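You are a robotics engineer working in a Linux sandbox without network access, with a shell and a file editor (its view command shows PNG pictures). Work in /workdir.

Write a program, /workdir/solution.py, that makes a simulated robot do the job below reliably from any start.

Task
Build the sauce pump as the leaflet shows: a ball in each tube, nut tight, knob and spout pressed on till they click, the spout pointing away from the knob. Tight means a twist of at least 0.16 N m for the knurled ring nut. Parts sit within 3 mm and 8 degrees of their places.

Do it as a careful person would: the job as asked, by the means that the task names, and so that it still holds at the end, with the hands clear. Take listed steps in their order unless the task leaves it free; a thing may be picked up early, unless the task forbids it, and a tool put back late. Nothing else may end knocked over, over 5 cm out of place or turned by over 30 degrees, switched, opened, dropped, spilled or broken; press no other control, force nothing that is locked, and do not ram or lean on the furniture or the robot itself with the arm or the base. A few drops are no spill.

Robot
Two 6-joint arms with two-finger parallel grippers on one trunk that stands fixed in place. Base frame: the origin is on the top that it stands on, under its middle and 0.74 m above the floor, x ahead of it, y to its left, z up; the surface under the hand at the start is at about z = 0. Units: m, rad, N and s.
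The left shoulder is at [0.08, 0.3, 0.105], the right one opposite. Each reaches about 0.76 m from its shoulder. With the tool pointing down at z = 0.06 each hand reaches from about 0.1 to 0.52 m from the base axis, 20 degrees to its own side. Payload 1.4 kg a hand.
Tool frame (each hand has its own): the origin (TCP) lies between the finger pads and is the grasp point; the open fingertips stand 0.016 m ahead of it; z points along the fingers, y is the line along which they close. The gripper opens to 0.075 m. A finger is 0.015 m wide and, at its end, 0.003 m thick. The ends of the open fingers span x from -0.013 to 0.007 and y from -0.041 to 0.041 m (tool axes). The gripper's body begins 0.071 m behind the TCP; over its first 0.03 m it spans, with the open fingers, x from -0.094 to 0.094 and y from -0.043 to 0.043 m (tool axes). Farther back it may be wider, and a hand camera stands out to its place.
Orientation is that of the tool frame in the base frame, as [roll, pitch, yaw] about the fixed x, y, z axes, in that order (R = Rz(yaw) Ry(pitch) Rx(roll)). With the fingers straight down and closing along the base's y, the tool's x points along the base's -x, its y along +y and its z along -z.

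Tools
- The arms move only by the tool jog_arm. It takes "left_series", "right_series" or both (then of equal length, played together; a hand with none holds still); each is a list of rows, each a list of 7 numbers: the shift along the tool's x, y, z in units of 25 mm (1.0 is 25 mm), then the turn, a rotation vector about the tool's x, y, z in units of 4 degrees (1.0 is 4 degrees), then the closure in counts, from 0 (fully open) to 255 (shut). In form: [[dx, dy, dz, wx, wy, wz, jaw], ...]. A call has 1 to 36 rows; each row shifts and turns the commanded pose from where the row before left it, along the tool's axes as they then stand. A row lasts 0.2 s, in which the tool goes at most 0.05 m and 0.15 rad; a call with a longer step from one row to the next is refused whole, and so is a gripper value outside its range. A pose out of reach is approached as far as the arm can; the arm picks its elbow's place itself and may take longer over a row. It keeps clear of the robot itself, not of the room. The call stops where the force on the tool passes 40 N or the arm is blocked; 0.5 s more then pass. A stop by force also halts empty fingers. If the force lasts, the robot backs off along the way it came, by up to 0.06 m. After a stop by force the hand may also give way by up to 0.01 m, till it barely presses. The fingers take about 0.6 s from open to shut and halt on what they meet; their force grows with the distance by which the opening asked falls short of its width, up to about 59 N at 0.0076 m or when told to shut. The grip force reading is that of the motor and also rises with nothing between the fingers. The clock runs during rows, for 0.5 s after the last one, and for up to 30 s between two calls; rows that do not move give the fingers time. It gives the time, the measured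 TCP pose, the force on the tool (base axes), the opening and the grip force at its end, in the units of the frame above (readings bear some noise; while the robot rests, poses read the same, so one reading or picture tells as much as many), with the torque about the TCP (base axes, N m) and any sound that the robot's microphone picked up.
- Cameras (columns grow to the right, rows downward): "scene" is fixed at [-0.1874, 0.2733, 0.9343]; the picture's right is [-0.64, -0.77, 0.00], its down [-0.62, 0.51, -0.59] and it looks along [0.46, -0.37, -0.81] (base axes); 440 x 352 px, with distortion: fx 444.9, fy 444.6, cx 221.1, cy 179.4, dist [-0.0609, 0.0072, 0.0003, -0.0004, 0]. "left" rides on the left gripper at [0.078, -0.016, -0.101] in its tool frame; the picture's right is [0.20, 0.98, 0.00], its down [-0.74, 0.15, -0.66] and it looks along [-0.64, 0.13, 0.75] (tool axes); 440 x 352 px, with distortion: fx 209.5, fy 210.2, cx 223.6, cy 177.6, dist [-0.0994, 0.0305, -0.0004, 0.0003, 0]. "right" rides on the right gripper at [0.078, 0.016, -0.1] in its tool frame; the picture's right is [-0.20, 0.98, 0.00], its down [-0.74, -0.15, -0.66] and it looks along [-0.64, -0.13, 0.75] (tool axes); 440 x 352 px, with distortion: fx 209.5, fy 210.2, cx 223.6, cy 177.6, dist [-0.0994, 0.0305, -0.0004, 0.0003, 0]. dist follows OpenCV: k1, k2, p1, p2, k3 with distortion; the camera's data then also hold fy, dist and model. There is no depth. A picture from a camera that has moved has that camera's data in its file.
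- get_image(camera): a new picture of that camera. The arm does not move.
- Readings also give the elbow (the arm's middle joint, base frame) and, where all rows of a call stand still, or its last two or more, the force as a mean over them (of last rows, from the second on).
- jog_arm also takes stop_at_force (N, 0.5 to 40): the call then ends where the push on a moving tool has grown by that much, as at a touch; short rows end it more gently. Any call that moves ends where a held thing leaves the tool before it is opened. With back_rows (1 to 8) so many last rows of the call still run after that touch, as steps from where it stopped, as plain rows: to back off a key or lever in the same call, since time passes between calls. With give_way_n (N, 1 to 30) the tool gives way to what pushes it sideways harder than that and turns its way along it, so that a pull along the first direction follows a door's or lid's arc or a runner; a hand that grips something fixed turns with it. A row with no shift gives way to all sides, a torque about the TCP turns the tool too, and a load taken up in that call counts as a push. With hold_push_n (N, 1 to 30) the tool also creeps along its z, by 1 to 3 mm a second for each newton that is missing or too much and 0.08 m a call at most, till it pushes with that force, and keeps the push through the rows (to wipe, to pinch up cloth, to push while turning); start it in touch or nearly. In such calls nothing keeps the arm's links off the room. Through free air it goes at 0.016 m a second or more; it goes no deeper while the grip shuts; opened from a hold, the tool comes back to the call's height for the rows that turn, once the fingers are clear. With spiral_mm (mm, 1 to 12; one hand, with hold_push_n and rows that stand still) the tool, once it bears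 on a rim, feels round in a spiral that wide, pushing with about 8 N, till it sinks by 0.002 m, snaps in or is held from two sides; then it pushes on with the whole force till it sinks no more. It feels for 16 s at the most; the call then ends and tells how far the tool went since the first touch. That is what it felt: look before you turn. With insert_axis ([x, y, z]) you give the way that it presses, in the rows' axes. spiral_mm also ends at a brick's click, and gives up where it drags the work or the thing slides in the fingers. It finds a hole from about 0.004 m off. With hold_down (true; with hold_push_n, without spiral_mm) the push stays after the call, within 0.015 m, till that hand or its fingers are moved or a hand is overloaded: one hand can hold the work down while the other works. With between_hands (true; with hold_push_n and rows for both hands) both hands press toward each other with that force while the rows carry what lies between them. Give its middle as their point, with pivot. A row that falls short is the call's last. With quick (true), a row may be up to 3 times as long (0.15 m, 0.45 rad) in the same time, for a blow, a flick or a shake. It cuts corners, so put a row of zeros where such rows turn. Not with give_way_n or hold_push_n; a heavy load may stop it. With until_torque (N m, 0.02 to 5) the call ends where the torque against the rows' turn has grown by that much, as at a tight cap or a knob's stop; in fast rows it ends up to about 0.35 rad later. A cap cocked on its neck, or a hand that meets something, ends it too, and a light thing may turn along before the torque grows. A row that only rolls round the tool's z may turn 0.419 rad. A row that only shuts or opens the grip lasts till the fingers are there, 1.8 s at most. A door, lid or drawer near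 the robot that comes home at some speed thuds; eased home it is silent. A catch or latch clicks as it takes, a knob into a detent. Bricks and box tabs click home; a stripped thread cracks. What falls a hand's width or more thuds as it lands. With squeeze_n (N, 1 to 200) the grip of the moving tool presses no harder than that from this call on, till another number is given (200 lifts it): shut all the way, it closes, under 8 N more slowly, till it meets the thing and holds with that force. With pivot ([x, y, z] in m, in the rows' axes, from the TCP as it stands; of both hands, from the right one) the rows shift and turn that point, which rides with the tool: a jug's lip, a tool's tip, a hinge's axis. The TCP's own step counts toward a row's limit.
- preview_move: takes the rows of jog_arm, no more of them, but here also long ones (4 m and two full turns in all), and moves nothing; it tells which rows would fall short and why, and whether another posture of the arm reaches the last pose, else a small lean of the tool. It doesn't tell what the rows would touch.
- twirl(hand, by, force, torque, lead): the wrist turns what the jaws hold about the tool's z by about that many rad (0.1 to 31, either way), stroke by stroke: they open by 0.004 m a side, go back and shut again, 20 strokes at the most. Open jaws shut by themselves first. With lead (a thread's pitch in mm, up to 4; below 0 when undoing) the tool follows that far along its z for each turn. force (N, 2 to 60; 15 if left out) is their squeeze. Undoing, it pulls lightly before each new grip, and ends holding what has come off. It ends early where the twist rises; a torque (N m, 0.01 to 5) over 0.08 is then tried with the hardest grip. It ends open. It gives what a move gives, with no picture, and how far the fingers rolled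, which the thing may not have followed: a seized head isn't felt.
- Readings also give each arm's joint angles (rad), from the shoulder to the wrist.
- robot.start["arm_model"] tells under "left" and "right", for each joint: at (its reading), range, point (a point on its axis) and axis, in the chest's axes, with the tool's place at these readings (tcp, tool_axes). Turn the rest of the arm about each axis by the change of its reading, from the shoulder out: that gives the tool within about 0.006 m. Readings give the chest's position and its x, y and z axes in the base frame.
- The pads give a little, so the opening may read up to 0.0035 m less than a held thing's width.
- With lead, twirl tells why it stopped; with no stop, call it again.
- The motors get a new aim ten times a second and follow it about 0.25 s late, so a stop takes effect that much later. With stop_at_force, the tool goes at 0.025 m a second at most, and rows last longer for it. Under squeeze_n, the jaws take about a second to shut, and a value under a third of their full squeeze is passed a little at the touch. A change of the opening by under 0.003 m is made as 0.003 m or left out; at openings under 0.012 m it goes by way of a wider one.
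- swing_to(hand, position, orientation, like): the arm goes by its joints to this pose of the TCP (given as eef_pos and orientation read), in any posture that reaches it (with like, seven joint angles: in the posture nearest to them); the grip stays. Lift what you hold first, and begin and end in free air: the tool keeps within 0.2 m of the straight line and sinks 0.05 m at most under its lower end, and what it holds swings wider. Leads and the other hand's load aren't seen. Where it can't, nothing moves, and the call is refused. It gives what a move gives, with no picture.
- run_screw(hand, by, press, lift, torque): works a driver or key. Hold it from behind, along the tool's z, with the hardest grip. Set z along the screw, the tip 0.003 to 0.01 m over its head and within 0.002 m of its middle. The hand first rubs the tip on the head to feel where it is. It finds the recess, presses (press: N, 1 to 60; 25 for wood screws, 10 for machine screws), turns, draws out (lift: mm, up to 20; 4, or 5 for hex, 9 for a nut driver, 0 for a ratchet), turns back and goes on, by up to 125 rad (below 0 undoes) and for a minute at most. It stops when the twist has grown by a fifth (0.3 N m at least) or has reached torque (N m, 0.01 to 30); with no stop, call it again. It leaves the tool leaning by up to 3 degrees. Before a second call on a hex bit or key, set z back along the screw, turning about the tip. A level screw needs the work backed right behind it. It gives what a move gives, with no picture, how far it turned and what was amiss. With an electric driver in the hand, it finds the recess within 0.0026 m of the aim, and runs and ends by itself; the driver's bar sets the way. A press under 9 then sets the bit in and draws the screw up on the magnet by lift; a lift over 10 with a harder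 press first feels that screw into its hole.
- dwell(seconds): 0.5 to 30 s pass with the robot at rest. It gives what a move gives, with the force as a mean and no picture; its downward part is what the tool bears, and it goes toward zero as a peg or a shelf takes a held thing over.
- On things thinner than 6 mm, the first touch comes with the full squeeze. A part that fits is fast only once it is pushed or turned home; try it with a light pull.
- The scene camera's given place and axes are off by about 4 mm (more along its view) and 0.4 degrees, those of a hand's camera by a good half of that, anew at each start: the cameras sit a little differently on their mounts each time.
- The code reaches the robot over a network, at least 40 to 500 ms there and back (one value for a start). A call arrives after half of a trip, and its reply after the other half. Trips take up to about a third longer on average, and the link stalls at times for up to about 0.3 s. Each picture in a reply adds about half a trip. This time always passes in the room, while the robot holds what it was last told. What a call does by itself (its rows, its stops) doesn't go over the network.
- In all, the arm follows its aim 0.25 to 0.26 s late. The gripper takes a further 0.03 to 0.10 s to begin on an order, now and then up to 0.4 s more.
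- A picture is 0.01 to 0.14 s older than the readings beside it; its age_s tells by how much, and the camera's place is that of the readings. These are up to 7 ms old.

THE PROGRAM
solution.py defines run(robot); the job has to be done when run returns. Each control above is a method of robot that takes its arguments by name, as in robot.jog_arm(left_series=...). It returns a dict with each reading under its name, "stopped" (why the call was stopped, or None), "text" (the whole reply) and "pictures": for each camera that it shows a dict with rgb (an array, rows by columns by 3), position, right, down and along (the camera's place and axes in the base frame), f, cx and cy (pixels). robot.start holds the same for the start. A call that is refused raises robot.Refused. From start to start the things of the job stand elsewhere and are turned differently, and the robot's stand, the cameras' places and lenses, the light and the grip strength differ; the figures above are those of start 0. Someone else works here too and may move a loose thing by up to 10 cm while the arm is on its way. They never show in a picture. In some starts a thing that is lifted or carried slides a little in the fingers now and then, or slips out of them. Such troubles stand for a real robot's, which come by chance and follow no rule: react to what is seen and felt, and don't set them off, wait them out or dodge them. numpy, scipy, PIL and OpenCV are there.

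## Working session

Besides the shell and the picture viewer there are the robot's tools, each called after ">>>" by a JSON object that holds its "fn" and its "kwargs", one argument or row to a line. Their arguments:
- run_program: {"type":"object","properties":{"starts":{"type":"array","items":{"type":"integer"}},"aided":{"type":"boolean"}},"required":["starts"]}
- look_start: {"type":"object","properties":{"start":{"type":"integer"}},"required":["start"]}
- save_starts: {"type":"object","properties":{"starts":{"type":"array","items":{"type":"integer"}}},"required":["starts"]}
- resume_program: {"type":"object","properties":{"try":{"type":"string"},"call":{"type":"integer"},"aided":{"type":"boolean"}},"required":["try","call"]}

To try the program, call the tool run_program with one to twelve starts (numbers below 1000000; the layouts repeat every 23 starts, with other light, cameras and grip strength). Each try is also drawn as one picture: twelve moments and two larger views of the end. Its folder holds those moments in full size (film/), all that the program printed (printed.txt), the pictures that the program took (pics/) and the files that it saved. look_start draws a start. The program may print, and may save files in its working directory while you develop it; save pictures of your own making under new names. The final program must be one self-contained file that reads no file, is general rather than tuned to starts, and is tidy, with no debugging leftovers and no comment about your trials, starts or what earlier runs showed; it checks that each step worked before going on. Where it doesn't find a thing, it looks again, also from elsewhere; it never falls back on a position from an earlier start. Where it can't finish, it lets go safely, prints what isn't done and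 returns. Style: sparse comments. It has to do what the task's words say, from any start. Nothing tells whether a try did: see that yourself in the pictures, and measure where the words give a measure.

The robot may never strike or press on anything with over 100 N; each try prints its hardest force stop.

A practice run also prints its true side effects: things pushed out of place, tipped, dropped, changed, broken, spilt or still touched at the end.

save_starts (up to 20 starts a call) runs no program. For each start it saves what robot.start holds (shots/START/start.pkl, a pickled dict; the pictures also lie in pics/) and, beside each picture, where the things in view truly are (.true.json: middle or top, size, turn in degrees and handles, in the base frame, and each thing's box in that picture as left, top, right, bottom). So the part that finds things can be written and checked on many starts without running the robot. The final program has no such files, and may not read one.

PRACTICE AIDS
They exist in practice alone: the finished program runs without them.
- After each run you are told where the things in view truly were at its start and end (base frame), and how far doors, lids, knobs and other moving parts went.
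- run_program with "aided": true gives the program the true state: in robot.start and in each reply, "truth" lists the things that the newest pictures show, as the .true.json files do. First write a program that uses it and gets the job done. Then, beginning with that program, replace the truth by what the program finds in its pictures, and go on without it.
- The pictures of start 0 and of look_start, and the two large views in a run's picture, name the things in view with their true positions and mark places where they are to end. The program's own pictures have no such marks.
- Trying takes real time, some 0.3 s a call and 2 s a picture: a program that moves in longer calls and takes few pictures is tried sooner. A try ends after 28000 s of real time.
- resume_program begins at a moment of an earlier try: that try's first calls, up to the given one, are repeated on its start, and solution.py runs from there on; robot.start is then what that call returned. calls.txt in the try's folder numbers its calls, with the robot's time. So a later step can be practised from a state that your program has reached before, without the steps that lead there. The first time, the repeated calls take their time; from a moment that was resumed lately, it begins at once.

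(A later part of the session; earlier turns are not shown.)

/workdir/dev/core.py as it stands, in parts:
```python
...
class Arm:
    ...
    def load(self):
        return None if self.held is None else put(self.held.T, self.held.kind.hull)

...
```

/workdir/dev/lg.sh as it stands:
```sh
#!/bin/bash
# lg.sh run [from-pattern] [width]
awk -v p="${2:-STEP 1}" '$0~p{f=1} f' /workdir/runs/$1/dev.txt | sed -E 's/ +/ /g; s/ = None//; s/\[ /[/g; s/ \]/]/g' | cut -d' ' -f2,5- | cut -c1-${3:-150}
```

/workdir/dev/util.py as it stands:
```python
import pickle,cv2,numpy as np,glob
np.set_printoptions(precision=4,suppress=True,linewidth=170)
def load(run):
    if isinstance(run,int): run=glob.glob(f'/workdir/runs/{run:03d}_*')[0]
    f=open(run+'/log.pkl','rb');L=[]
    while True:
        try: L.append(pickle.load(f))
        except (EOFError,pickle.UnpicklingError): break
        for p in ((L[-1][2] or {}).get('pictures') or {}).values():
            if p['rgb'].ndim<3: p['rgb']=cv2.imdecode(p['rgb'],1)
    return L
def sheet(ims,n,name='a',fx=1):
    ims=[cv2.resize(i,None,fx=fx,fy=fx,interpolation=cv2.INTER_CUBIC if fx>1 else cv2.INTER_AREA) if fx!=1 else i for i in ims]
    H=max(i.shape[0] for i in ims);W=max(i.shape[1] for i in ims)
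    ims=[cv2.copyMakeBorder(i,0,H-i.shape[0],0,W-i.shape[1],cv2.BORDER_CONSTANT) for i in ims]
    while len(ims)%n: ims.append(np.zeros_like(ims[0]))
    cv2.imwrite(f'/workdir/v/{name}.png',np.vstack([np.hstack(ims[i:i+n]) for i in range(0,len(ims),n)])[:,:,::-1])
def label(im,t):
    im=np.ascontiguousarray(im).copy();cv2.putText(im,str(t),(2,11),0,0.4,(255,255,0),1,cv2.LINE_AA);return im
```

>>> {"fn": "run_program", "kwargs": {
  "starts": [1,3,4,5,6,8],
  "aided": true
}}

```text
start 1: the program ran to its end; ended at 1248 s after 634 calls; force stops 0; side effects: pump spout is still touched; picture: runs/020_start1/film.png
truly, at the start (base frame, m): sauce crock middle [0.19, -0.102, 0.055], turned 50.0 degrees; pump body middle [0.305, 0.081, 0.065], turned -131.0 degrees; valve ball middle [0.349, -0.37, 0.017], turned 20.0 degrees; pump spring middle [0.224, -0.308, 0.025], turned 148.0 degrees; plunger middle [0.311, -0.005, 0.058], turned -42.0 degrees; pump lid middle [0.276, 0.254, 0.009], turned -22.0 degrees; portion collar middle [0.557, -0.436, 0.007], turned 0.0 degrees; portion collar middle [0.478, -0.4, 0.007], turned -137.0 degrees; knurled ring nut middle [0.101, -0.012, 0.012], turned 134.0 degrees; pump knob middle [0.524, -0.301, 0.016], turned -75.0 degrees; pump spout middle [0.524, -0.566, 0.013], turned -133.0 degrees; parts board middle [0.364, -0.368, 0.014], turned -77.0 degrees
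truly, at the end (base frame, m): sauce crock middle [0.19, -0.102, 0.055], turned 50.0 degrees; pump body middle [0.188, -0.103, 0.073], turned -133.0 degrees; plunger middle [0.209, -0.081, 0.148], turned -67.0 degrees; pump lid middle [0.188, -0.102, 0.119], turned -132.0 degrees; portion collar middle [0.209, -0.081, 0.166], turned 61.0 degrees; portion collar middle [0.209, -0.081, 0.153], turned -83.0 degrees; knurled ring nut middle [0.209, -0.08, 0.134], turned -147.0 degrees; pump knob middle [0.209, -0.081, 0.209], turned -30.0 degrees; pump spout middle [0.525, -0.566, 0.035], turned -133.0 degrees; parts board middle [0.364, -0.368, 0.014], turned -77.0 degrees
failed spout on Trouble('the right arm finds no free way')
cpu 359 calls 634

start 3: the program ran to its end; ended at 1675 s after 793 calls; force stops 0; side effects: none; picture: runs/020_start3/film.png
truly, at the start (base frame, m): sauce crock middle [0.32, -0.086, 0.055], turned -69.0 degrees; pump body middle [0.187, 0.0, 0.065], turned -154.0 degrees; valve ball middle [0.382, -0.311, 0.017], turned -142.0 degrees; pump spring middle [0.51, -0.461, 0.025], turned -92.0 degrees; plunger middle [0.365, 0.1, 0.058], turned -94.0 degrees; pump lid middle [0.387, 0.268, 0.009], turned -149.0 degrees; portion collar middle [0.467, -0.436, 0.017], turned -119.0 degrees; portion collar middle [0.463, -0.201, 0.007], turned -155.0 degrees; knurled ring nut middle [0.238, 0.136, 0.012], turned 45.0 degrees; pump knob middle [0.527, -0.237, 0.016], turned -50.0 degrees; pump spout middle [0.296, -0.361, 0.025], turned 159.0 degrees; parts board middle [0.393, -0.361, 0.014], turned -78.0 degrees; leaflet middle [0.637, -0.023, 0.133], turned -75.0 degrees
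truly, at the end (base frame, m): sauce crock middle [0.394, -0.088, 0.055], turned -70.0 degrees; pump body middle [0.394, -0.086, 0.073], turned 109.0 degrees; plunger middle [0.403, -0.115, 0.148], turned -117.0 degrees; pump lid middle [0.394, -0.086, 0.119], turned 109.0 degrees; portion collar middle [0.403, -0.116, 0.166], turned -11.0 degrees; portion collar middle [0.403, -0.116, 0.153], turned 142.0 degrees; knurled ring nut middle [0.404, -0.115, 0.134], turned -10.0 degrees; pump knob middle [0.403, -0.115, 0.209], turned -26.0 degrees; pump spout middle [0.383, -0.022, 0.158], turned 90.0 degrees; parts board middle [0.393, -0.361, 0.014], turned -78.0 degrees
cpu 185 calls 793

start 4: the program ran to its end; ended at 447 s after 182 calls; force stops 0; side effects: none; picture: runs/020_start4/film.png
truly, at the start (base frame, m): sauce crock middle [0.338, -0.092, 0.055], turned -93.0 degrees; pump body middle [0.242, 0.153, 0.065], turned 47.0 degrees; pump spring middle [0.234, -0.198, 0.025], turned 24.0 degrees; plunger middle [0.372, 0.101, 0.058], turned -39.0 degrees; pump lid middle [0.367, 0.275, 0.009], turned 66.0 degrees; portion collar middle [0.212, -0.317, 0.007], turned -89.0 degrees; portion collar middle [0.333, -0.257, 0.007], turned -65.0 degrees; knurled ring nut middle [0.285, 0.037, 0.012], turned 42.0 degrees; pump knob middle [0.494, -0.201, 0.016], turned -84.0 degrees; pump spout middle [0.486, -0.353, 0.015], turned -172.0 degrees; parts board middle [0.435, -0.395, 0.014], turned -84.0 degrees; leaflet middle [0.639, -0.025, 0.133], turned -74.0 degrees
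truly, at the end (base frame, m): sauce crock middle [0.338, -0.092, 0.055], turned -93.0 degrees; pump body middle [0.339, -0.091, 0.073], turned 88.0 degrees; valve ball middle [0.565, -0.448, 0.007], turned -65.0 degrees; pump spring middle [0.238, -0.106, 0.013], turned -134.0 degrees; plunger middle [0.372, 0.101, 0.058], turned -39.0 degrees; pump lid middle [0.367, 0.275, 0.009], turned 66.0 degrees; portion collar middle [0.212, -0.317, 0.007], turned -89.0 degrees; portion collar middle [0.333, -0.257, 0.007], turned -65.0 degrees; knurled ring nut middle [0.285, 0.037, 0.012], turned 42.0 degrees; pump knob middle [0.494, -0.201, 0.016], turned -84.0 degrees; pump spout middle [0.486, -0.353, 0.015], turned -172.0 degrees; parts board middle [0.435, -0.395, 0.014], turned -84.0 degrees
failed ball in the big tube Trouble('the spring is not to be found')
cpu 124 calls 182

start 5: the program ran to its end; ended at 1654 s after 706 calls; force stops 0; side effects: pump spout is still touched; picture: runs/020_start5/film.png
truly, at the start (base frame, m): sauce crock middle [0.354, -0.182, 0.055], turned -60.0 degrees; pump body middle [0.248, -0.062, 0.065], turned 158.0 degrees; valve ball middle [0.591, -0.389, 0.007], turned 95.0 degrees; valve ball middle [0.325, -0.5, 0.007], turned 72.0 degrees; pump spring middle [0.187, -0.192, 0.025], turned -61.0 degrees; plunger middle [0.321, 0.018, 0.058], turned -72.0 degrees; pump lid middle [0.413, 0.22, 0.009], turned -171.0 degrees; portion collar middle [0.584, -0.51, 0.007], turned 66.0 degrees; portion collar middle [0.292, -0.325, 0.007], turned 13.0 degrees; knurled ring nut middle [0.247, 0.181, 0.012], turned -52.0 degrees; pump knob middle [0.528, -0.307, 0.016], turned -62.0 degrees; pump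 spout middle [0.402, -0.625, 0.013], turned -87.0 degrees; parts board middle [0.435, -0.455, 0.014], turned -85.0 degrees
truly, at the end (base frame, m): sauce crock middle [0.354, -0.182, 0.055], turned -60.0 degrees; pump body middle [0.353, -0.18, 0.073], turned 118.0 degrees; plunger middle [0.367, -0.207, 0.148], turned -101.0 degrees; pump lid middle [0.354, -0.182, 0.119], turned 120.0 degrees; portion collar middle [0.367, -0.207, 0.166], turned 105.0 degrees; portion collar middle [0.367, -0.207, 0.153], turned -41.0 degrees; knurled ring nut middle [0.368, -0.208, 0.134], turned -108.0 degrees; pump knob middle [0.367, -0.207, 0.209], turned -48.0 degrees; pump spout middle [0.402, -0.625, 0.036], turned -87.0 degrees; parts board middle [0.435, -0.454, 0.014], turned -85.0 degrees
failed spout on Trouble('the right arm finds no free way')
cpu 471 calls 706

start 6: the program ran to its end; ended at 660 s after 212 calls; force stops 0; side effects: none; picture: runs/020_start6/film.png
truly, at the start (base frame, m): sauce crock middle [0.141, -0.14, 0.055], turned -28.0 degrees; pump body middle [0.213, -0.024, 0.065], turned -10.0 degrees; pump spring middle [0.537, -0.35, 0.025], turned 178.0 degrees; plunger middle [0.337, 0.028, 0.058], turned -61.0 degrees; pump lid middle [0.405, 0.231, 0.009], turned -61.0 degrees; portion collar middle [0.214, -0.526, 0.007], turned -28.0 degrees; portion collar middle [0.373, -0.289, 0.007], turned -7.0 degrees; knurled ring nut middle [0.142, 0.075, 0.012], turned -138.0 degrees; pump knob middle [0.334, -0.183, 0.016], turned 39.0 degrees; pump spout middle [0.353, -0.448, 0.016], turned -64.0 degrees; parts board middle [0.458, -0.448, 0.014], turned -67.0 degrees; leaflet middle [0.627, -0.126, 0.133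], turned -74.0 degrees
truly, at the end (base frame, m): sauce crock middle [0.141, -0.14, 0.055], turned -28.0 degrees; pump body middle [0.142, 0.07, 0.027], turned 40.0 degrees; pump spring middle [0.537, -0.35, 0.025], turned 178.0 degrees; plunger middle [0.337, 0.028, 0.058], turned -61.0 degrees; pump lid middle [0.405, 0.231, 0.009], turned -61.0 degrees; portion collar middle [0.214, -0.526, 0.007], turned -28.0 degrees; portion collar middle [0.373, -0.289, 0.007], turned -7.0 degrees; knurled ring nut middle [0.141, 0.087, 0.012], turned -141.0 degrees; pump knob middle [0.334, -0.183, 0.016], turned 39.0 degrees; pump spout middle [0.353, -0.448, 0.016], turned -64.0 degrees; parts board middle [0.458, -0.448, 0.014], turned -67.0 degrees
failed body in the crock Trouble('the body is not to be found')
cpu 218 calls 212

start 8: the program ran to its end; ended at 331 s after 141 calls; force stops 0; side effects: none; picture: runs/020_start8/film.png
truly, at the start (base frame, m): sauce crock middle [0.359, -0.099, 0.055], turned -75.0 degrees; pump body middle [0.098, 0.045, 0.065], turned 148.0 degrees; valve ball middle [0.37, -0.479, 0.007], turned 117.0 degrees; pump spring middle [0.31, -0.323, 0.035], turned -93.0 degrees; plunger middle [0.323, 0.118, 0.058], turned -52.0 degrees; pump lid middle [0.354, 0.324, 0.009], turned 27.0 degrees; portion collar middle [0.349, -0.393, 0.017], turned -78.0 degrees; portion collar middle [0.524, -0.355, 0.007], turned 9.0 degrees; knurled ring nut middle [0.298, 0.04, 0.012], turned -151.0 degrees; pump knob middle [0.481, -0.192, 0.016], turned -50.0 degrees; pump spout middle [0.249, -0.309, 0.018], turned -120.0 degrees; parts board middle [0.322, -0.319, 0.014], turned -53.0 degrees; leaflet middle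 [0.637, -0.023, 0.133], turned -75.0 degrees
truly, at the end (base frame, m): sauce crock middle [0.359, -0.099, 0.055], turned -75.0 degrees; pump body middle [0.359, -0.098, 0.073], turned 106.0 degrees; valve ball middle [0.238, -0.153, 0.007], turned 34.0 degrees; pump spring middle [0.31, -0.323, 0.035], turned -93.0 degrees; plunger middle [0.323, 0.118, 0.058], turned -52.0 degrees; pump lid middle [0.354, 0.324, 0.009], turned 27.0 degrees; portion collar middle [0.524, -0.355, 0.007], turned 9.0 degrees; knurled ring nut middle [0.298, 0.04, 0.012], turned -151.0 degrees; pump spout middle [0.249, -0.309, 0.018], turned -120.0 degrees; parts board middle [0.322, -0.319, 0.014], turned -53.0 degrees; leaflet middle [0.637, -0.023, 0.133], turned -75.0 degrees
failed ball in the small tube Trouble('the nut has moved')
cpu 67 calls 141
```

```bash
cd /workdir
for s in 1 3 4 5 6 8; do echo "--- $s"; grep -E "STEP|TROUBLE|TEXT" runs/020_start$s/dev.txt | sed -E 's/ +/ /g' | cut -c1-110; done
```

```text
--- 1
 0 0.0 0.5 ==== STEP 0 finding the parts
 40 76.6 38.3 ==== STEP 1 body in the crock
 68 158.9 41.8 ==== STEP 2 ball in the big tube
 71 167.7 43.0 TROUBLE the crock has moved
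 77 178.2 44.6 TROUBLE the crock has moved
 109 245.9 49.5 ==== STEP 3 ball in the small tube
 130 289.5 52.6 TEXT None ['heard: thud']
 133 296.4 53.0 ==== STEP 4 spring
 178 398.7 55.3 TROUBLE the spring does not go in
 216 499.1 56.1 TROUBLE the spring does not go in
 232 533.8 56.9 ==== STEP 5 plunger
 257 577.9 59.6 ==== STEP 6 lid
 307 672.6 65.0 ==== STEP 7 nut on
 348 752.4 69.5 ==== STEP 8 nut tight
 502 1011.9 74.8 TEXT stopped in row 4 (right hand): the held thing left the tool; the commanded pose is now t
 503 1013.1 74.8 TROUBLE the right arm stopped in row 4 (right hand): the held thing left the tool; the comman
 519 1037.2 76.8 ==== STEP 9 first collar
 546 1089.9 81.0 ==== STEP 10 second collar
 582 1159.0 83.9 ==== STEP 11 knob on
 604 1199.0 85.9 ==== STEP 12 knob clicked
 618 1218.1 87.0 TEXT None ['heard: snap']
 622 1223.0 87.1 ==== STEP 13 spout on
 634 1247.8 137.1 TROUBLE the right arm finds no free way
 634 1247.8 188.1 TROUBLE the right arm finds no free way
 634 1247.8 230.9 TROUBLE the right arm finds no free way
 634 1247.8 275.6 TROUBLE the right arm finds no free way
 634 1247.8 317.1 TROUBLE the right arm finds no free way
 634 1247.8 359.0 TROUBLE the right arm finds no free way
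--- 3
 0 0.0 0.5 ==== STEP 0 finding the parts
 45 134.8 49.7 ==== STEP 1 body in the crock
 50 151.2 51.2 TROUBLE the crock has moved
 90 230.3 54.8 ==== STEP 2 ball in the big tube
 124 300.1 58.0 ==== STEP 3 ball in the small tube
 155 363.5 60.3 TEXT None ['heard: thud']
 158 370.4 60.6 ==== STEP 4 spring
 228 524.1 64.6 ==== STEP 5 plunger
 274 618.5 67.6 ==== STEP 6 lid
 320 711.4 70.4 ==== STEP 7 nut on
 364 801.6 73.2 ==== STEP 8 nut tight
 558 1161.1 78.0 TEXT stopped in row 4 (right hand): the held thing left the tool; the commanded pose is now t
 559 1162.7 78.0 TROUBLE the right arm stopped in row 4 (right hand): the held thing left the tool; the comman
 579 1194.0 79.9 ==== STEP 9 first collar
 616 1273.0 86.7 ==== STEP 10 second collar
 652 1354.1 89.5 ==== STEP 11 knob on
 700 1452.9 92.0 ==== STEP 12 knob clicked
 721 1488.5 93.1 TEXT None ['heard: snap']
 725 1493.5 93.2 ==== STEP 13 spout on
 737 1516.4 140.1 TROUBLE the right arm finds no free way
 759 1594.9 182.6 ==== STEP 14 spout turned and clicked
 787 1661.1 183.9 TEXT None ['heard: snap']
 791 1665.8 184.1 ==== STEP 15 hands clear
 793 1674.5 185.4 ==== STEP 16 end
--- 4
 0 0.0 0.5 ==== STEP 0 finding the parts
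 44 134.0 43.5 ==== STEP 1 body in the crock
 75 196.3 46.4 ==== STEP 2 ball in the big tube
 79 206.4 47.8 TROUBLE the collar has moved
 85 214.8 49.6 TROUBLE the crock has moved
 90 223.3 51.1 TROUBLE the spring has moved
 120 291.7 62.8 TROUBLE the spring is not to be found
 151 376.6 93.0 TROUBLE the spring is not to be found
 182 446.9 123.6 TEXT stopped in row 23 (left hand): the arm was blocked (hand on the robot's body); the comma
 182 446.9 123.6 TROUBLE the spring is not to be found
--- 5
 0 0.0 0.5 ==== STEP 0 finding the parts
 40 95.7 48.4 ==== STEP 1 body in the crock
 83 223.7 53.3 ==== STEP 2 ball in the big tube
 114 296.5 57.2 ==== STEP 3 ball in the small tube
 139 351.6 59.1 TEXT None ['heard: thud']
 142 360.1 59.4 ==== STEP 4 spring
 187 483.5 62.5 TROUBLE the spring sticks
 203 533.4 63.2 ==== STEP 5 plunger
 245 631.3 66.6 ==== STEP 6 lid
 286 732.0 69.7 ==== STEP 7 nut on
 329 837.7 72.6 ==== STEP 8 nut tight
 539 1272.8 78.6 ==== STEP 9 first collar
 583 1374.1 81.1 ==== STEP 10 second collar
 585 1380.6 81.8 TROUBLE the collar has moved
 631 1485.7 84.4 ==== STEP 11 knob on
 674 1588.3 87.8 ==== STEP 12 knob clicked
 690 1618.5 88.6 TEXT None ['heard: snap']
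 694 1624.3 88.8 ==== STEP 13 spout on
 706 1653.6 155.3 TROUBLE the right arm finds no free way
 706 1653.6 219.4 TROUBLE the right arm finds no free way
 706 1653.6 280.4 TROUBLE the right arm finds no free way
 706 1653.6 345.6 TROUBLE the right arm finds no free way
 706 1653.6 408.9 TROUBLE the right arm finds no free way
 706 1653.6 471.2 TROUBLE the right arm finds no free way
--- 6
 0 0.0 0.6 ==== STEP 0 finding the parts
 44 123.7 47.5 ==== STEP 1 body in the crock
 64 162.3 50.5 TEXT stopped in row 5 (right hand): the held thing left the tool; the commanded pose is now the
 64 162.3 50.5 TROUBLE the right arm stopped in row 5 (right hand): the held thing left the tool; the commande
 94 245.9 66.1 TROUBLE the body is not to be found
 126 340.1 91.5 TROUBLE the body is not to be found
 156 445.4 129.9 TROUBLE the body is not to be found
 184 552.6 175.0 TROUBLE the body is not to be found
 212 659.3 217.8 TROUBLE the body is not to be found
--- 8
 0 0.0 0.5 ==== STEP 0 finding the parts
 42 116.5 48.3 ==== STEP 1 body in the crock
 63 165.9 51.1 TROUBLE the crock has moved
 83 209.4 53.3 ==== STEP 2 ball in the big tube
 110 264.8 56.4 TEXT None ['heard: thud']
 113 271.0 56.7 ==== STEP 3 ball in the small tube
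 116 281.5 58.5 TROUBLE the nut has moved
 121 291.5 60.1 TROUBLE the nut has moved
 126 301.4 61.7 TROUBLE the nut has moved
 131 311.3 63.4 TROUBLE the nut has moved
 136 320.0 64.8 TROUBLE the nut has moved
 141 330.7 66.5 TROUBLE the nut has moved
```

View /workdir/runs/020_start3/film.png

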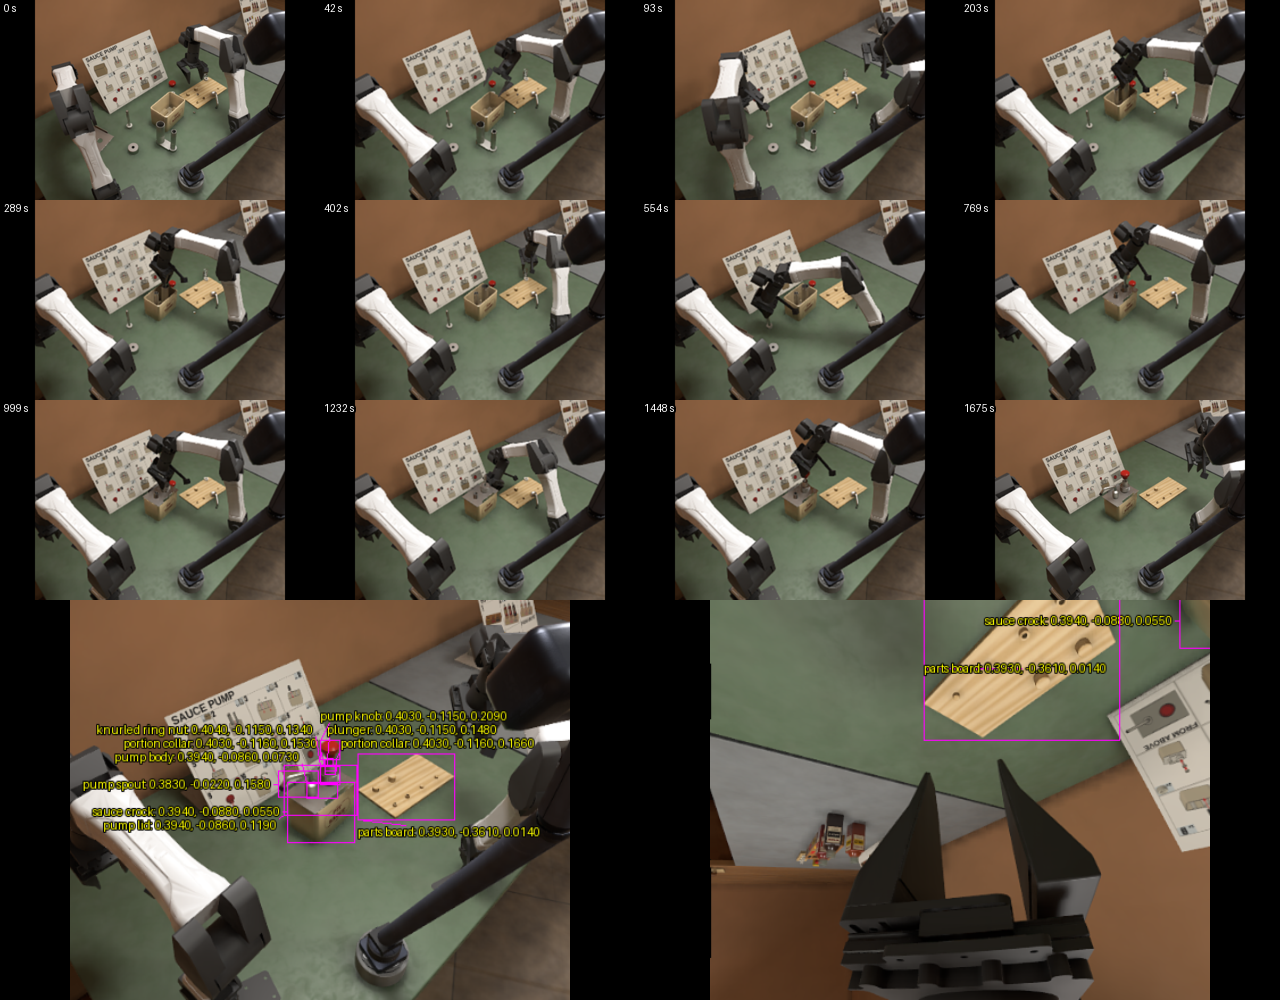

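```bash
cd /workdir && dev/lg.sh 020_start3 "STEP 13" 170
```

```text
725 ==== STEP 13 spout on
725 plan spout seat = (right T[0.7 -0. 19.7]l150y-0 . 0.050 seat 0) T[0.7 -0. 19.7]l150y-0
725 > pick right spout T[0.7 -0. 19.7]l150y-0 . 0.050
727 look right spout = True boar+60 spou+40/0.1mm
728 reach T[324.8 -372.2 56.6]l166y158 0.002 miss [0.3 -1.5 0.1] bias [-0. -3. 0. 0. -1. 0.]
729 look right spout = True boar+59 spou+46/0.2mm
733 reach T[329.7 -374.1 35.3]l166y158 0.001 miss [-1.1 0.5 -0.9] bias [-3. -6. 4. -3. -6. -5.]
734 look right spout = True boar+52 spou+48/0.1mm
735 set_jaw 0 200 w 28.6
737 look right spout = True boar+60 spou+44/0.6mm held T[-8.5 0. 16.9]l151y0
737 plan spout seat = (right T[-0.7 0. 18.9]l151y0 . 0.000 seat 0) T[-0.7 0. 18.9]l151y0
737 > lower right seat 0
737 !! lower the right arm finds no free way
737 TROUBLE the right arm finds no free way
737 plan spout seat = (right T[-0.7 0. 18.9]l151y0 . 0.000 seat 0) T[-0.7 0. 18.9]l151y0
737 > lower right seat 0
740 look right spout = True leaf+81 boar+56 knob+31 lid+74 nut+42 spou+48/0.1mm held T[-8.4 -0. 16.9]l151y-0
744 reach T[382.4 -54.8 163.1]l151y-20 0.001 miss [1.5 0.3 -1.3] bias [3. -7. 3. 2. 1. 2.]
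745 look right spout = True leaf+88 boar+57 knob+33 lid+80 nut+51 coll+26 spou+49/0.2mm held T[-8.5 -0. 16.7]l151y-0
749 reach T[382.3 -55. 163.]l150y-20 0.001 miss [0.9 -0.1 0.4] bias [-1. -11. 4. -1. 0. -0.]
750 look right spout = True leaf+89 boar+57 knob+36 lid+80 nut+56 coll+17 spou+52/0.2mm held T[-8.6 -0. 16.6]l151y-0
752 reach T[382.3 -55.1 162.9]l150y-20 0.001 miss [-0.2 0.1 -0.5] bias [2. -5. -6. 1. 3. 3.]
753 look right spout = True leaf+93 boar+59 knob+33 lid+81 nut+53 coll+19 spou+54/0.2mm held T[-8.6 -0. 16.4]l151y-0
753 > sink right seat 0 0.009 0.003
753 height right seat 0 = 0.022
754 height right seat 0 = 0.012
755 height right seat 0 = 0.006
755 sink right seat 0 0.009 0.003 = True
755 > sink right seat 0 0 0.006
755 height right seat 0 = 0.006
756 height right seat 0 = 0.000
756 sink right seat 0 0 0.006 = True
756 > release right 0.040
757 set_jaw 0.040 w 39.6
759 look right spout = True leaf+91 boar+50 lid+85 nut+67 coll+25 spou+68/1.9mm
759 truth crock [0.394, -0.088] [0.0, 0.11] y-70 t0 | body [0.394, -0.086] [0.008, 0.138] y108 t0 | spring [0.404, -0.116] [0.04, 0.09] y-53 t0 | plunger [0.403, -0.115] 
759 ==== STEP 14 spout turned and clicked
759 round_grip spout . 0.030 . = (left .) T[0.3 1.1 -1.6]l126y75 17
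762 look left spout = True croc+50 lid+60 body+37 plun+37 nut+73 coll+29 spou+52/0.5mm
766 reach T[384.2 -53.1 136.4]l126y75 0.001 miss [-1.7 -0.3 -3.4] bias [4. -10. 7. -15. 3. 10.]
767 look left spout = True croc+47 lid+54 body+30 plun+39 nut+69 spou+61/0.2mm
771 reach T[384.3 -53.2 136.3]l126y75 0.001 miss [-0.4 0.1 0.6] bias [5. -13. 10. -11. 3. 4.]
772 look left spout = True croc+52 lid+52 body+44 plun+56 nut+74 spou+61/0.2mm
776 reach T[384.3 -53.2 136.3]l126y75 0.001 miss [2. 0.2 2.8] bias [5. -11. 8. -10. 4. 4.]
777 look left spout = True croc+52 knob+38 lid+51 body+39 nut+64 spou+61/0.1mm
778 set_jaw 0 200 w 29.0
779 swivel left 2.256
780 look left spout = True leaf+80 croc+68 lid+55 plun+64 nut+43 coll+35 spou+50/0.3mm held T[9.2 0.3 8.]l125y93
781 swivel left -0.001
781 > press left
787 TEXT None ['heard: snap']
788 > release left 0.044
789 set_jaw 0.044 w 43.7
791 look left spout = True leaf+93 croc+61 knob+35 lid+65 plun+74 nut+52 coll+45 coll+45 spou+54/1.3mm
791 truth crock [0.394, -0.088] [0.0, 0.11] y-70 t0 | body [0.394, -0.086] [0.008, 0.138] y109 t0 | spring [0.404, -0.115] [0.04, 0.09] y-53 t0 | plunger [0.403, -0.115] 
791 ==== STEP 15 hands clear
793 truth crock [0.394, -0.088] [0.0, 0.11] y-70 t0 | body [0.394, -0.086] [0.008, 0.138] y109 t0 | spring [0.404, -0.115] [0.04, 0.09] y-53 t0 | plunger [0.403, -0.115] 
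793 ==== STEP 16 end
```

```bash
cd /workdir && cat src/30_parts.py; cat dev/sh.py
```

```text
# ---------------------------------------------------------------- the parts

BIG_TUBE, SMALL_TUBE, TUBE_TOP = -0.0309, 0.0343, 0.130
CROCK_TOP, CROCK_FLOOR = 0.110, 0.008
PEGS = np.array([(-90, 35, 9.3, 27), (-25, 35, 10.5, 27), (-95, -40, 6, 16), (-45, -40, 6, 16), (15, -40, 5, 17),
                 (80, -40, 5, 17)])


def crock_skins():
    profile = ((2, 0), (0, 2), (0, 108.2), (0.7, 109.4), (2, 110), (3.9, 110), (5.2, 109.4), (5.9, 108.2), (5.9, 6))
    return [np.array([rounded(75 - i, 50 - i, 15 - i, z) for i, z in profile])]


def body_skins():
    big, small = BIG_TUBE * 1000, SMALL_TUBE * 1000
    a, b = np.linspace(1.525, 2 * np.pi - 1.525, 18), np.linspace(-1.525, 1.525, 14)
    foot = np.c_[np.r_[big + 20 * np.cos(a), small + 17 * np.cos(b)], np.r_[20 * np.sin(a), 17 * np.sin(b)]]
    return [capped([np.c_[foot, np.full(32, z)] for z in (0, 15)]),
            lathe([(18, 15), (18, 130), (14.8, 130), (14.8, 15)], big),
            lathe([(10.9, 15), (10.9, 130), (7.8, 130), (7.8, 15)], small)]


def lid_skins():
    return [block((-76, -51, 0), (76, 51, 2)), block((-40, 48.6, 2), (40, 51, 17)),
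            block((-40, -51, 2), (40, -48.6, 17)),
            lathe([(20, 2), (19, 2), (19, 0)], -30), lathe([(13.2, 2), (12.2, 2), (12.2, 0)], 35)]


def spout_skins():
    path = bent([(0, 36.6), (0, 61.2), (57.5, 69.2), (69.9, 50.8)], (13.2, 9.5))
    tip = path[-1] + unit(path[-1] - path[-2]) * 9.8
    return [lathe([(11.2, 8), (12.4, 0), (15, 0), (15, 29.8), (5.4, 36.6), (5.4, 36.7)]), pipe(path, 5.4),
            capped(pipe(np.array([path[-1], tip]), 6))]


def leaflet_skins():
    return [put(shift(0, -96, 4.7) @ about(0, np.radians(60)), block((-210, 0, -3), (210, 301.4, 0)))]


def board_skins():
    pegs = [lathe([(r, 10), (r, z), (0, z)], x, y, 16) for x, y, r, z in PEGS]
    return [block((-125, -70, 0), (125, 70, 10))] + pegs


class Kind:
    """What is known of a sort of part. Its origin is at its foot and its z points up when it stands.

    rests: the ways it may lie, as (axis, degrees about it, spread in rad).
    """

    def __init__(self, name, skins, colour, rests, holds=(), mass=0.01, squeeze=0, lathed=False, flips=False, least=0.3,
                 layer="fine"):
        self.name, self.colour, self.holds, self.mass, self.squeeze = name, colour, holds, mass, squeeze
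        self.lathed, self.flips, self.least = lathed, flips, least
        self.shape = Shape(skins, layer)
        self.rests = np.array([about(axis, np.radians(angle)) for axis, angle, _ in rests])
        self.wobble = np.array([rest[2] for rest in rests])
        step = float(np.clip(self.shape.radius / 20, 0.002, 0.01))
        strewn = self.shape.surface(int(4 * self.shape.areas.sum() / step ** 2))[0]
        self.points = np.vstack([thinned(self.shape.P, 0.002), thinned(strewn, step)])
        self.hull = thinned(self.points, max(0.008, self.shape.radius / 8))
        self.corners = self.points[np.unique((self.points @ DIRECTIONS.T).argmax(0))]

    @functools.cache
    def aspect(self, direction):
        """Samples as seen from a direction: edges, points a little along them, the surface and a halo round it."""
        shape = self.shape
        eye = shape.middle + DIRECTIONS[direction] * (0.3 + shape.radius)
        i, face = RANDOM.permutation(shape.edges(eye)), shape.surface(300)[0]
        halo = shape.P[np.resize(i, 400)]
        halo = halo + unit(np.cross(halo - eye, RANDOM.normal(size=(400, 3)))) * (0.004 + 0.06 * shape.radius)
        beside = [~shape.hides(eye, 2 * (halo + k * (shape.P[np.resize(i, 400)] - halo)) - eye) for k in (0, 0.7)]
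        groups = (shape.P[i], shape.P[i] + shape.tangent[i] * 0.001, face[~shape.hides(eye, face)], halo[np.all(beside, 0)])
        return np.float32([np.resize(group, (48, 3)) for group in groups])


class Hold:
    """A place to grip: the fingers close across the z of its frame, or only along its y if it is flat.

    They may reach `below` under its origin; `deepest` is how far up the pads it may come.
    """

    def __init__(self, frame, width, below, deepest=0.0, cost=0.0, flat=False):
        self.frame, self.cost, self.flat = pose(frame[:3, 3] / 1000, frame[:3, :3]), cost, flat
        self.width, self.below, self.deepest = width / 1000, below / 1000, deepest / 1000


STANDING, LYING, LEANING, HEAD_DOWN = (0, 0, 0), (0, 90, 0.1), (0, 40, 0.15), (0, 180, 0)
CROCK = Kind("crock", crock_skins(), "tan", [STANDING])
BOARD = Kind("board", board_skins(), "tan", [STANDING], least=0.45)
LEAFLET = Kind("leaflet", leaflet_skins(), "white", [STANDING], least=0.7)
BODY = Kind("body", body_skins(), "steel", [STANDING, LYING, (0, -90, 0.1)], mass=0.25, squeeze=200,
            holds=[Hold(shift(-30.9, 0, 118), 36, 30), Hold(shift(34.3, 0, 118), 21.8, 30, cost=0.5)])
LID = Kind("lid", lid_skins(), "steel", [STANDING], mass=0.12, squeeze=200,
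           holds=[Hold(shift(x, y, 11), 2.4, 7.5, cost=abs(x) / 50, flat=True) for x in (-15, 0, 15) for y in (-49.8, 49.8)])
SPOUT = Kind("spout", spout_skins(), "steel", [(0, 100, 0.15), (0, -100, 0.15), (1, 42, 0.1)], mass=0.06, squeeze=200,
             least=0.25, holds=[Hold(shift(z=17), 30, 17, 2), Hold(shift(20, 0, 64) @ about(1, 1.43), 10.8, 99, 4, 1.5)])
SPRING = Kind("spring", [lathe([(12.4, 0), (12.4, 50), (10.2, 50), (10.2, 0), (12.4, 0)])], "steel", [STANDING, LYING],
              lathed=True, flips=True, squeeze=15, least=0.25, holds=[Hold(shift(z=40), 25, 12, 2)])
BALL = Kind("ball", [lathe([(0, 0)] + [(5.6 * np.sin(t), 7 - 5.6 * np.cos(t)) for t in np.linspace(0.6, np.pi, 11)], n=24)],
            "steel", [STANDING], lathed=True, squeeze=20, least=0.25, layer="matte", holds=[Hold(shift(z=6.4), 12.8, 6.4)])
PLUNGER = Kind("plunger", [lathe([(0, 0), (14.1, 0), (14.1, 15.5), (6, 15.5), (6, 113.5), (4.5, 115), (0, 115)])],
               "steel", [STANDING, LYING], lathed=True, mass=0.08, squeeze=200,
               holds=[Hold(shift(z=102), 12, 30), Hold(shift(z=85), 12, 10, cost=0.5)])
NUT = Kind("nut", [lathe([(0, 0), (23.9, 0), (23.9, 22.2), (22.1, 24), (6.4, 24), (6.4, 14)])], "steel", [STANDING],
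           lathed=True, mass=0.06, squeeze=40, holds=[Hold(shift(z=13), 47.8, 12)])
COLLAR = Kind("collar", [lathe([(7.1, 6.5), (7.1, 0), (12.8, 0), (12.8, 13), (7.1, 13), (7.1, 6.5)])], "white",
              [STANDING, LEANING, LYING], lathed=True, flips=True, squeeze=20, holds=[Hold(shift(z=7.5), 25.6, 6.5)])
KNOB = Kind("knob", [lathe([(0, 0), (11.2, 0), (11.2, 15), (20.2, 17), (20.2, 25), (15.6, 32), (0, 32)])], "red",
            [STANDING, (0, 60, 0.2), HEAD_DOWN], lathed=True, squeeze=200, holds=[Hold(shift(z=21), 40.4, 18, 2)])


class Thing:
    """A part in the room. While a hand holds it, T is its pose in the tool frame."""

    def __init__(self, kind, T):
        self.kind, self.T, self.hand = kind, T, None
        self.missed_in = None  # the first view that showed its place empty

    def where(self):
        return self.T if self.hand is None else self.hand.tool() @ self.T


"""sh.py run n1 n2 ... : overlay of believed things on the pictures at those calls (last fit); -z crop zoom"""
from rp import *
import sys
def shots(run):
    f=open(f'/workdir/runs/{run}/shots.pkl','rb');S=[]
    while True:
        try:S.append(pickle.load(f))
        except Exception:break
    return S
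BY={k.name:k for k in KINDS.values()}
class A0: pass
def mkview(pic,T):
    v=View.__new__(View);v.rgb=pic['rgb'];v.f=np.array([pic['f'],pic.get('fy',pic['f'])]);v.c=np.array([pic['cx'],pic['cy']]);v.k=np.asarray(pic['dist'],float);v.T=T;v.others=[];v.free=np.ones(v.rgb.shape[:2],bool);return v
if __name__=='__main__':
    a=sys.argv[1:];opt={x[1]:x[2:] for x in a if x[0]=='-'};a=[x for x in a if x[0]!='-']
    run=a[0];L=load('/workdir/runs/'+run);S=shots(run);ims=[]
    fx=float(opt.get('x',1.5));box=[int(x) for x in opt['c'].split(',')] if 'c' in opt else None
    for n in map(int,a[1:]):
        pic=list(L[n][2]['pictures'].values())[0]
        s=[s for s in S if s[0]==n]
        if s and 'r' not in opt:
            s=s[0 if 'f' in opt else -1];v=mkview(pic,s[1]);im=overlay(v,[(BY[k].shape,T) for k,T in s[2]],fx)
        else: im=cv2.resize(pic['rgb'],None,fx=fx,fy=fx,interpolation=cv2.INTER_CUBIC)
        if box: im=im[int(box[1]*fx):int(box[3]*fx),int(box[0]*fx):int(box[2]*fx)]
        ims.append(label(im,n))
    sheet(ims,int(opt.get('n',2)))
```

```bash
cd /workdir/dev && python sh.py 020_start3 759 777 780 791 -x1.5 -n2 && python - <<'E'
from rp import *
L=load('/workdir/runs/020_start3')
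for n in (759,762,777,780,791):
    for o in L[n][2]['truth']:
        if o['name'] in('pump spout','pump body'): print(n,o)
E
```

```text
759 {'name': 'pump body', 'centre': [0.394, -0.086, 0.073], 'size': [0.102, 0.04, 0.13], 'yaw': 108.0, 'tilt': 0, 'foot_top_z': [0.008, 0.138]}
759 {'name': 'pump spout', 'centre': [0.413, -0.065, 0.159], 'size': [0.094, 0.03, 0.076], 'yaw': -20.0, 'tilt': 0, 'foot_top_z': [0.121, 0.197]}
762 {'name': 'pump body', 'centre': [0.394, -0.086, 0.073], 'size': [0.102, 0.04, 0.13], 'yaw': 108.0, 'tilt': 0, 'foot_top_z': [0.008, 0.138]}
762 {'name': 'pump spout', 'centre': [0.413, -0.065, 0.159], 'size': [0.094, 0.03, 0.076], 'yaw': -20.0, 'tilt': 0, 'foot_top_z': [0.121, 0.197]}
777 {'name': 'pump body', 'centre': [0.394, -0.086, 0.073], 'size': [0.102, 0.04, 0.13], 'yaw': 108.0, 'tilt': 0, 'foot_top_z': [0.008, 0.138]}
777 {'name': 'pump spout', 'centre': [0.408, -0.074, 0.159], 'size': [0.094, 0.03, 0.076], 'yaw': -38.0, 'tilt': 0, 'foot_top_z': [0.121, 0.197]}
780 {'name': 'pump body', 'centre': [0.394, -0.086, 0.073], 'size': [0.102, 0.04, 0.13], 'yaw': 108.0, 'tilt': 0, 'foot_top_z': [0.008, 0.138]}
780 {'name': 'pump spout', 'centre': [0.384, -0.021, 0.165], 'size': [0.094, 0.03, 0.076], 'yaw': 90.0, 'tilt': 2, 'foot_top_z': [0.125, 0.204]}
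791 {'name': 'pump body', 'centre': [0.394, -0.086, 0.073], 'size': [0.102, 0.04, 0.13], 'yaw': 109.0, 'tilt': 0, 'foot_top_z': [0.008, 0.138]}
791 {'name': 'pump spout', 'centre': [0.383, -0.022, 0.158], 'size': [0.094, 0.03, 0.076], 'yaw': 90.0, 'tilt': 0, 'foot_top_z': [0.12, 0.196]}
```

View /workdir/v/a.png

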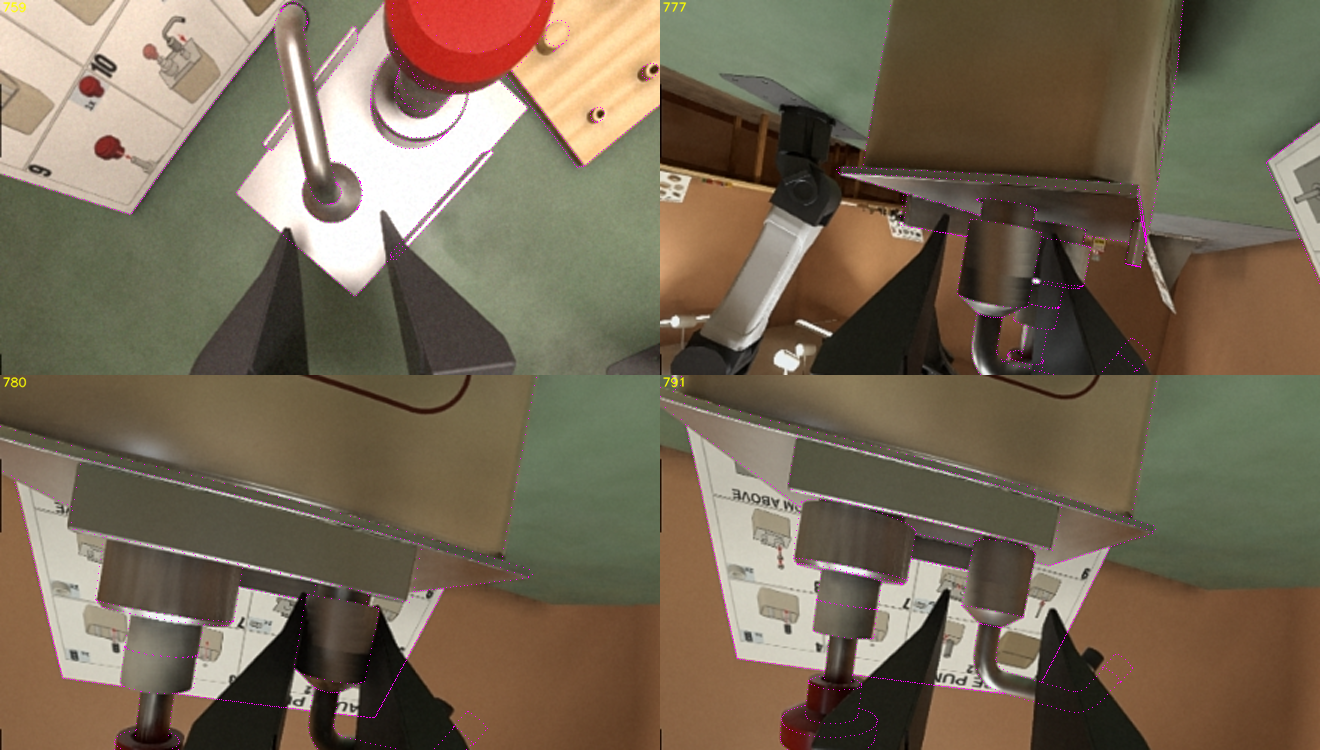

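```bash
cd /workdir && dev/lg.sh 020_start6 "STEP 1" 150 | head -50; echo; dev/lg.sh 020_start4 "STEP 2" 150 | head -40; echo;  dev/lg.sh 020_start8 "STEP 3" 150 | head -14
```

```text
44 ==== STEP 1 body in the crock
46 plan body seat = (right T[-30.9 -1.7 117.]l150y-90 . 0.056 seat 0) T[-30.9 -1.7 117.]l150y-90
46 > pick right body T[-30.9 -1.7 117.]l150y-90 . 0.056
48 look right body = True leaf+96 lid+34 plun+51 nut+59 body+42/0.5mm
49 reach T[180.6 -32.9 136.2]l150y-100 0.002 miss [-0.2 0.8 0.9] bias [0. 0. 0. 0. 0. 0.]
50 look right body = True plun+58 nut+58 body+41/0.2mm
53 reach T[182.5 -22. 117.2]l150y-100 0.001 miss [0.5 0.3 0.3] bias [-1. -3. -2. 0. 2. -1.]
54 look right body = True lid+31 plun+51 nut+59 body+46/0.2mm
56 reach T[182.5 -22. 117.2]l150y-100 0.001 miss [-0.7 -0.5 0.5] bias [2. 2. -7. 0. 2. 1.]
57 look right body = True lid+30 plun+59 nut+61 body+44/0.1mm
59 reach T[182.5 -22. 117.2]l150y-100 0.001 miss [0.4 0.2 0.3] bias [1. 0. -4. -0. -1. 1.]
60 look right body = True plun+59 nut+62 body+45/0.2mm
61 set_jaw 0 200 w 34.6
63 look right body = True lid+35 plun+48 nut+56 body+50/1.7mm held T[54.8 -30.8 100.2]l150y-90
63 plan body seat = (right T[-30.7 -2.1 114.2]l150y-90 . 0.000 seat 0) T[-30.7 -2.1 114.2]l150y-90
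63 > lower right seat 0
64 TEXT stopped in row 5 (right hand): the held thing left the tool; the commanded pose is now the measured one []
64 !! lower the right arm stopped in row 5 (right hand): the held thing left the tool; the commanded pose is now the measured one
64 TROUBLE the right arm stopped in row 5 (right hand): the held thing left the tool; the commanded pose is now the measured one
67 look right leaf+91 lid+43 plun+60
67 > locate body . (. 0.130)
67 best_guess body . body (. 0.130) = (0.148 0.365 T[199. -17.3 32.6]l80y-128 0.100)
67 > look_over body T[199. -17.3 32.6]l80y-128
69 look right body lid+50 plun+51 nut-7 
69 best_guess body . body (. 0.130) = (0.084 0.212 T[183.6 7.5 39.5]l78y41 0.100)
71 look right None croc+43 knob+58 plun+63 nut-1
71 best_guess body . body (. 0.130) = (0.111 0.182 T[50.9 72.7 25.9]l90y-133 0.100)
73 look right None croc+41 knob+63 lid+50 nut-8
73 best_guess body . body (. 0.130) = (0.112 0.246 T[54.5 78.8 24.5]l93y-139 0.100)
75 look right None leaf+78 boar+68 croc+39 plun+62 coll+73
75 best_guess body . body (. 0.169) = (0.145 0.181 T[48.2 75.6 25.1]l87y40 0.100)
77 look right None leaf+88 croc+54 lid+58 plun+61 nut-8
77 best_guess body . body (. 0.220) = (0.117 0.269 T[54.3 80.8 26.3]l87y-141 0.100)
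80 look right None leaf+98 boar+57 knob+69 lid+48 plun+64 coll+73 spou+50
80 best_guess body . body (. 0.286) = (0.114 0.260 T[53.6 80.2 19.6]l88y-140 0.100)
82 look right None leaf+95 croc+56 knob+55 lid+49 plun+47 coll+71 ball+69 ball+69
82 best_guess body . body (. 0.371) = (0.111 0.269 T[53.9 80.3 15.4]l88y-140 0.100)
84 look right None leaf+96 boar+67 coll+80 coll+80 spou+43 spri+40
84 best_guess body . body (. 0.483) = (0.076 0.260 T[53.7 80.3 18.8]l88y-140 0.100)
87 look right None lid+54 nut-5
87 best_guess body . body (. 0.627) = (0.139 0.161 T[120.3 33.2 40.6]l99y128 0.100)
90 look right None boar+78 coll+79 spou+43
90 best_guess body . body (. 0.816) = (0.139 0.212 T[51.6 81.7 26.1]l94y-138 0.100)
92 look right None boar+89 spou+43
92 best_guess body . body (. 1.060) = (0.141 0.229 T[53.2 81.9 18.8]l89y-140 0.100)
94 look right None 
94 !! locate the body is not to be found
94 TROUBLE the body is not to be found
95 > locate body . (. 0.130)
95 best_guess body . body (. 0.130) = (0.110 0.281 T[53.9 79.9 16.]l89y-140 0.100)

75 ==== STEP 2 ball in the big tube
76 plan ball seat = (right T[2.6 4.5 18.]l165y60 . 0.033 seat 4) T[2.6 4.5 18.]l165y60
76 > pick right ball T[2.6 4.5 18.]l165y60 . 0.033
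79 look right ball = True boar+62 knob+53 coll+11 coll-11 spri+35 ball+61/4.9mm
79 !! pick the collar has moved
79 TROUBLE the collar has moved
81 > look_over collar T[206.9 -313.6 0.3]l0y139
83 look right collar = False leaf+90 boar+59 croc-7 knob+56 coll+61 spou+31 ball+38 coll-10/0.4mm
83 look_over collar T[206.9 -313.6 0.3]l0y139 = False
83 > locate collar . (. 0.130)
83 best_guess collar . collar (. 0.130) = (0.385 0.673 T[209.4 -315. 2.9]l2y-132 0.150)
83 plan ball seat = (right T[1.3 4.8 17.4]l165y75 . 0.033 seat 4) T[1.3 4.8 17.4]l165y75
83 > pick right ball T[1.3 4.8 17.4]l165y75 . 0.033
85 look right ball = True boar+52 knob+53 coll+72 coll+72 spri+39 ball+49/0.5mm
85 !! pick the crock has moved
85 TROUBLE the crock has moved
86 > look_over crock T[335.7 -92.4 -0.9]l0y-93
88 look right crock = True leaf+91 plun+32 coll+64 spou+40 spri+44 ball+59 croc+37/0.5mm
88 look_over crock T[335.7 -92.4 -0.9]l0y-93 = True
88 plan ball seat = (right T[1.3 4.7 17.]l165y75 . 0.033 seat 4) T[1.3 4.7 17.]l165y75
88 > pick right ball T[1.3 4.7 17.]l165y75 . 0.033
90 look right ball = True boar+55 knob+53 coll+73 coll+73 spou+28 spri-3 ball+58/0.3mm
90 !! pick the spring has moved
90 TROUBLE the spring has moved
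91 > look_over spring T[232.1 -194.9 -0.7]l0y-111
93 look right spring = False leaf+85 boar+57 croc+50 knob+57 coll+65 coll+65 spou+38 ball+64 spri-2/0.0mm
93 look_over spring T[232.1 -194.9 -0.7]l0y-111 = False
93 > locate spring . (. 0.130)
93 best_guess spring . spring (. 0.130) = (0.053 0.252 T[216.1 -72.2 11.6]l84y43 0.100)
95 look right None leaf+92 croc+36 knob+46 body+43 coll+55 coll+55 spri-2
95 best_guess spring . spring (. 0.130) = (0.178 0.358 T[255.8 -124.9 8.2]l75y-135 0.100)
95 > look_over spring T[255.8 -124.9 8.2]l75y-135
97 look right spring = False leaf+85 boar+57 plun+54 nut+39 coll+55 spri-3/0.0mm
97 look_over spring T[255.8 -124.9 8.2]l75y-135 = False
97 best_guess spring . spring (. 0.130) = (0.105 0.310 T[253.7 -122.3 12.2]l82y-136 0.100)
97 > look_over spring T[253.7 -122.3 12.2]l82y-136
99 look right spring = False leaf+85 boar+45 knob+50 lid+33 plun+31 coll+63 coll+63 ball+69 spri-2/0.0mm
99 look_over spring T[253.7 -122.3 12.2]l82y-136 = False
99 best_guess spring . spring (. 0.130) = (0.050 0.276 T[253.5 -122.3 12.4]l82y-135 0.100)
101 look right None leaf+88 lid+37 plun+40 nut+40 coll+47

113 ==== STEP 3 ball in the small tube
114 plan ball seat = (right T[0.2 0.4 18.]l173y60 . 0.033 seat 20) T[0.2 0.4 18.]l173y60
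114 > pick right ball T[0.2 0.4 18.]l173y60 . 0.033
116 look right ball = True boar+66 croc+37 nut-11 ball+70/1.4mm
116 !! pick the nut has moved
116 TROUBLE the nut has moved
117 > look_over nut T[297.6 40.4 1.1]l0y-138
119 look right nut = True croc+75 plun+35 nut+46/0.4mm
119 look_over nut T[297.6 40.4 1.1]l0y-138 = True
119 plan ball seat = (right T[0.2 0.4 18.]l173y60 . 0.033 seat 20) T[0.2 0.4 18.]l173y60
119 > pick right ball T[0.2 0.4 18.]l173y60 . 0.033
121 look right ball = True boar+66 croc+45 nut-12 ball+70/0.0mm
121 !! pick the nut has moved
121 TROUBLE the nut has moved
```

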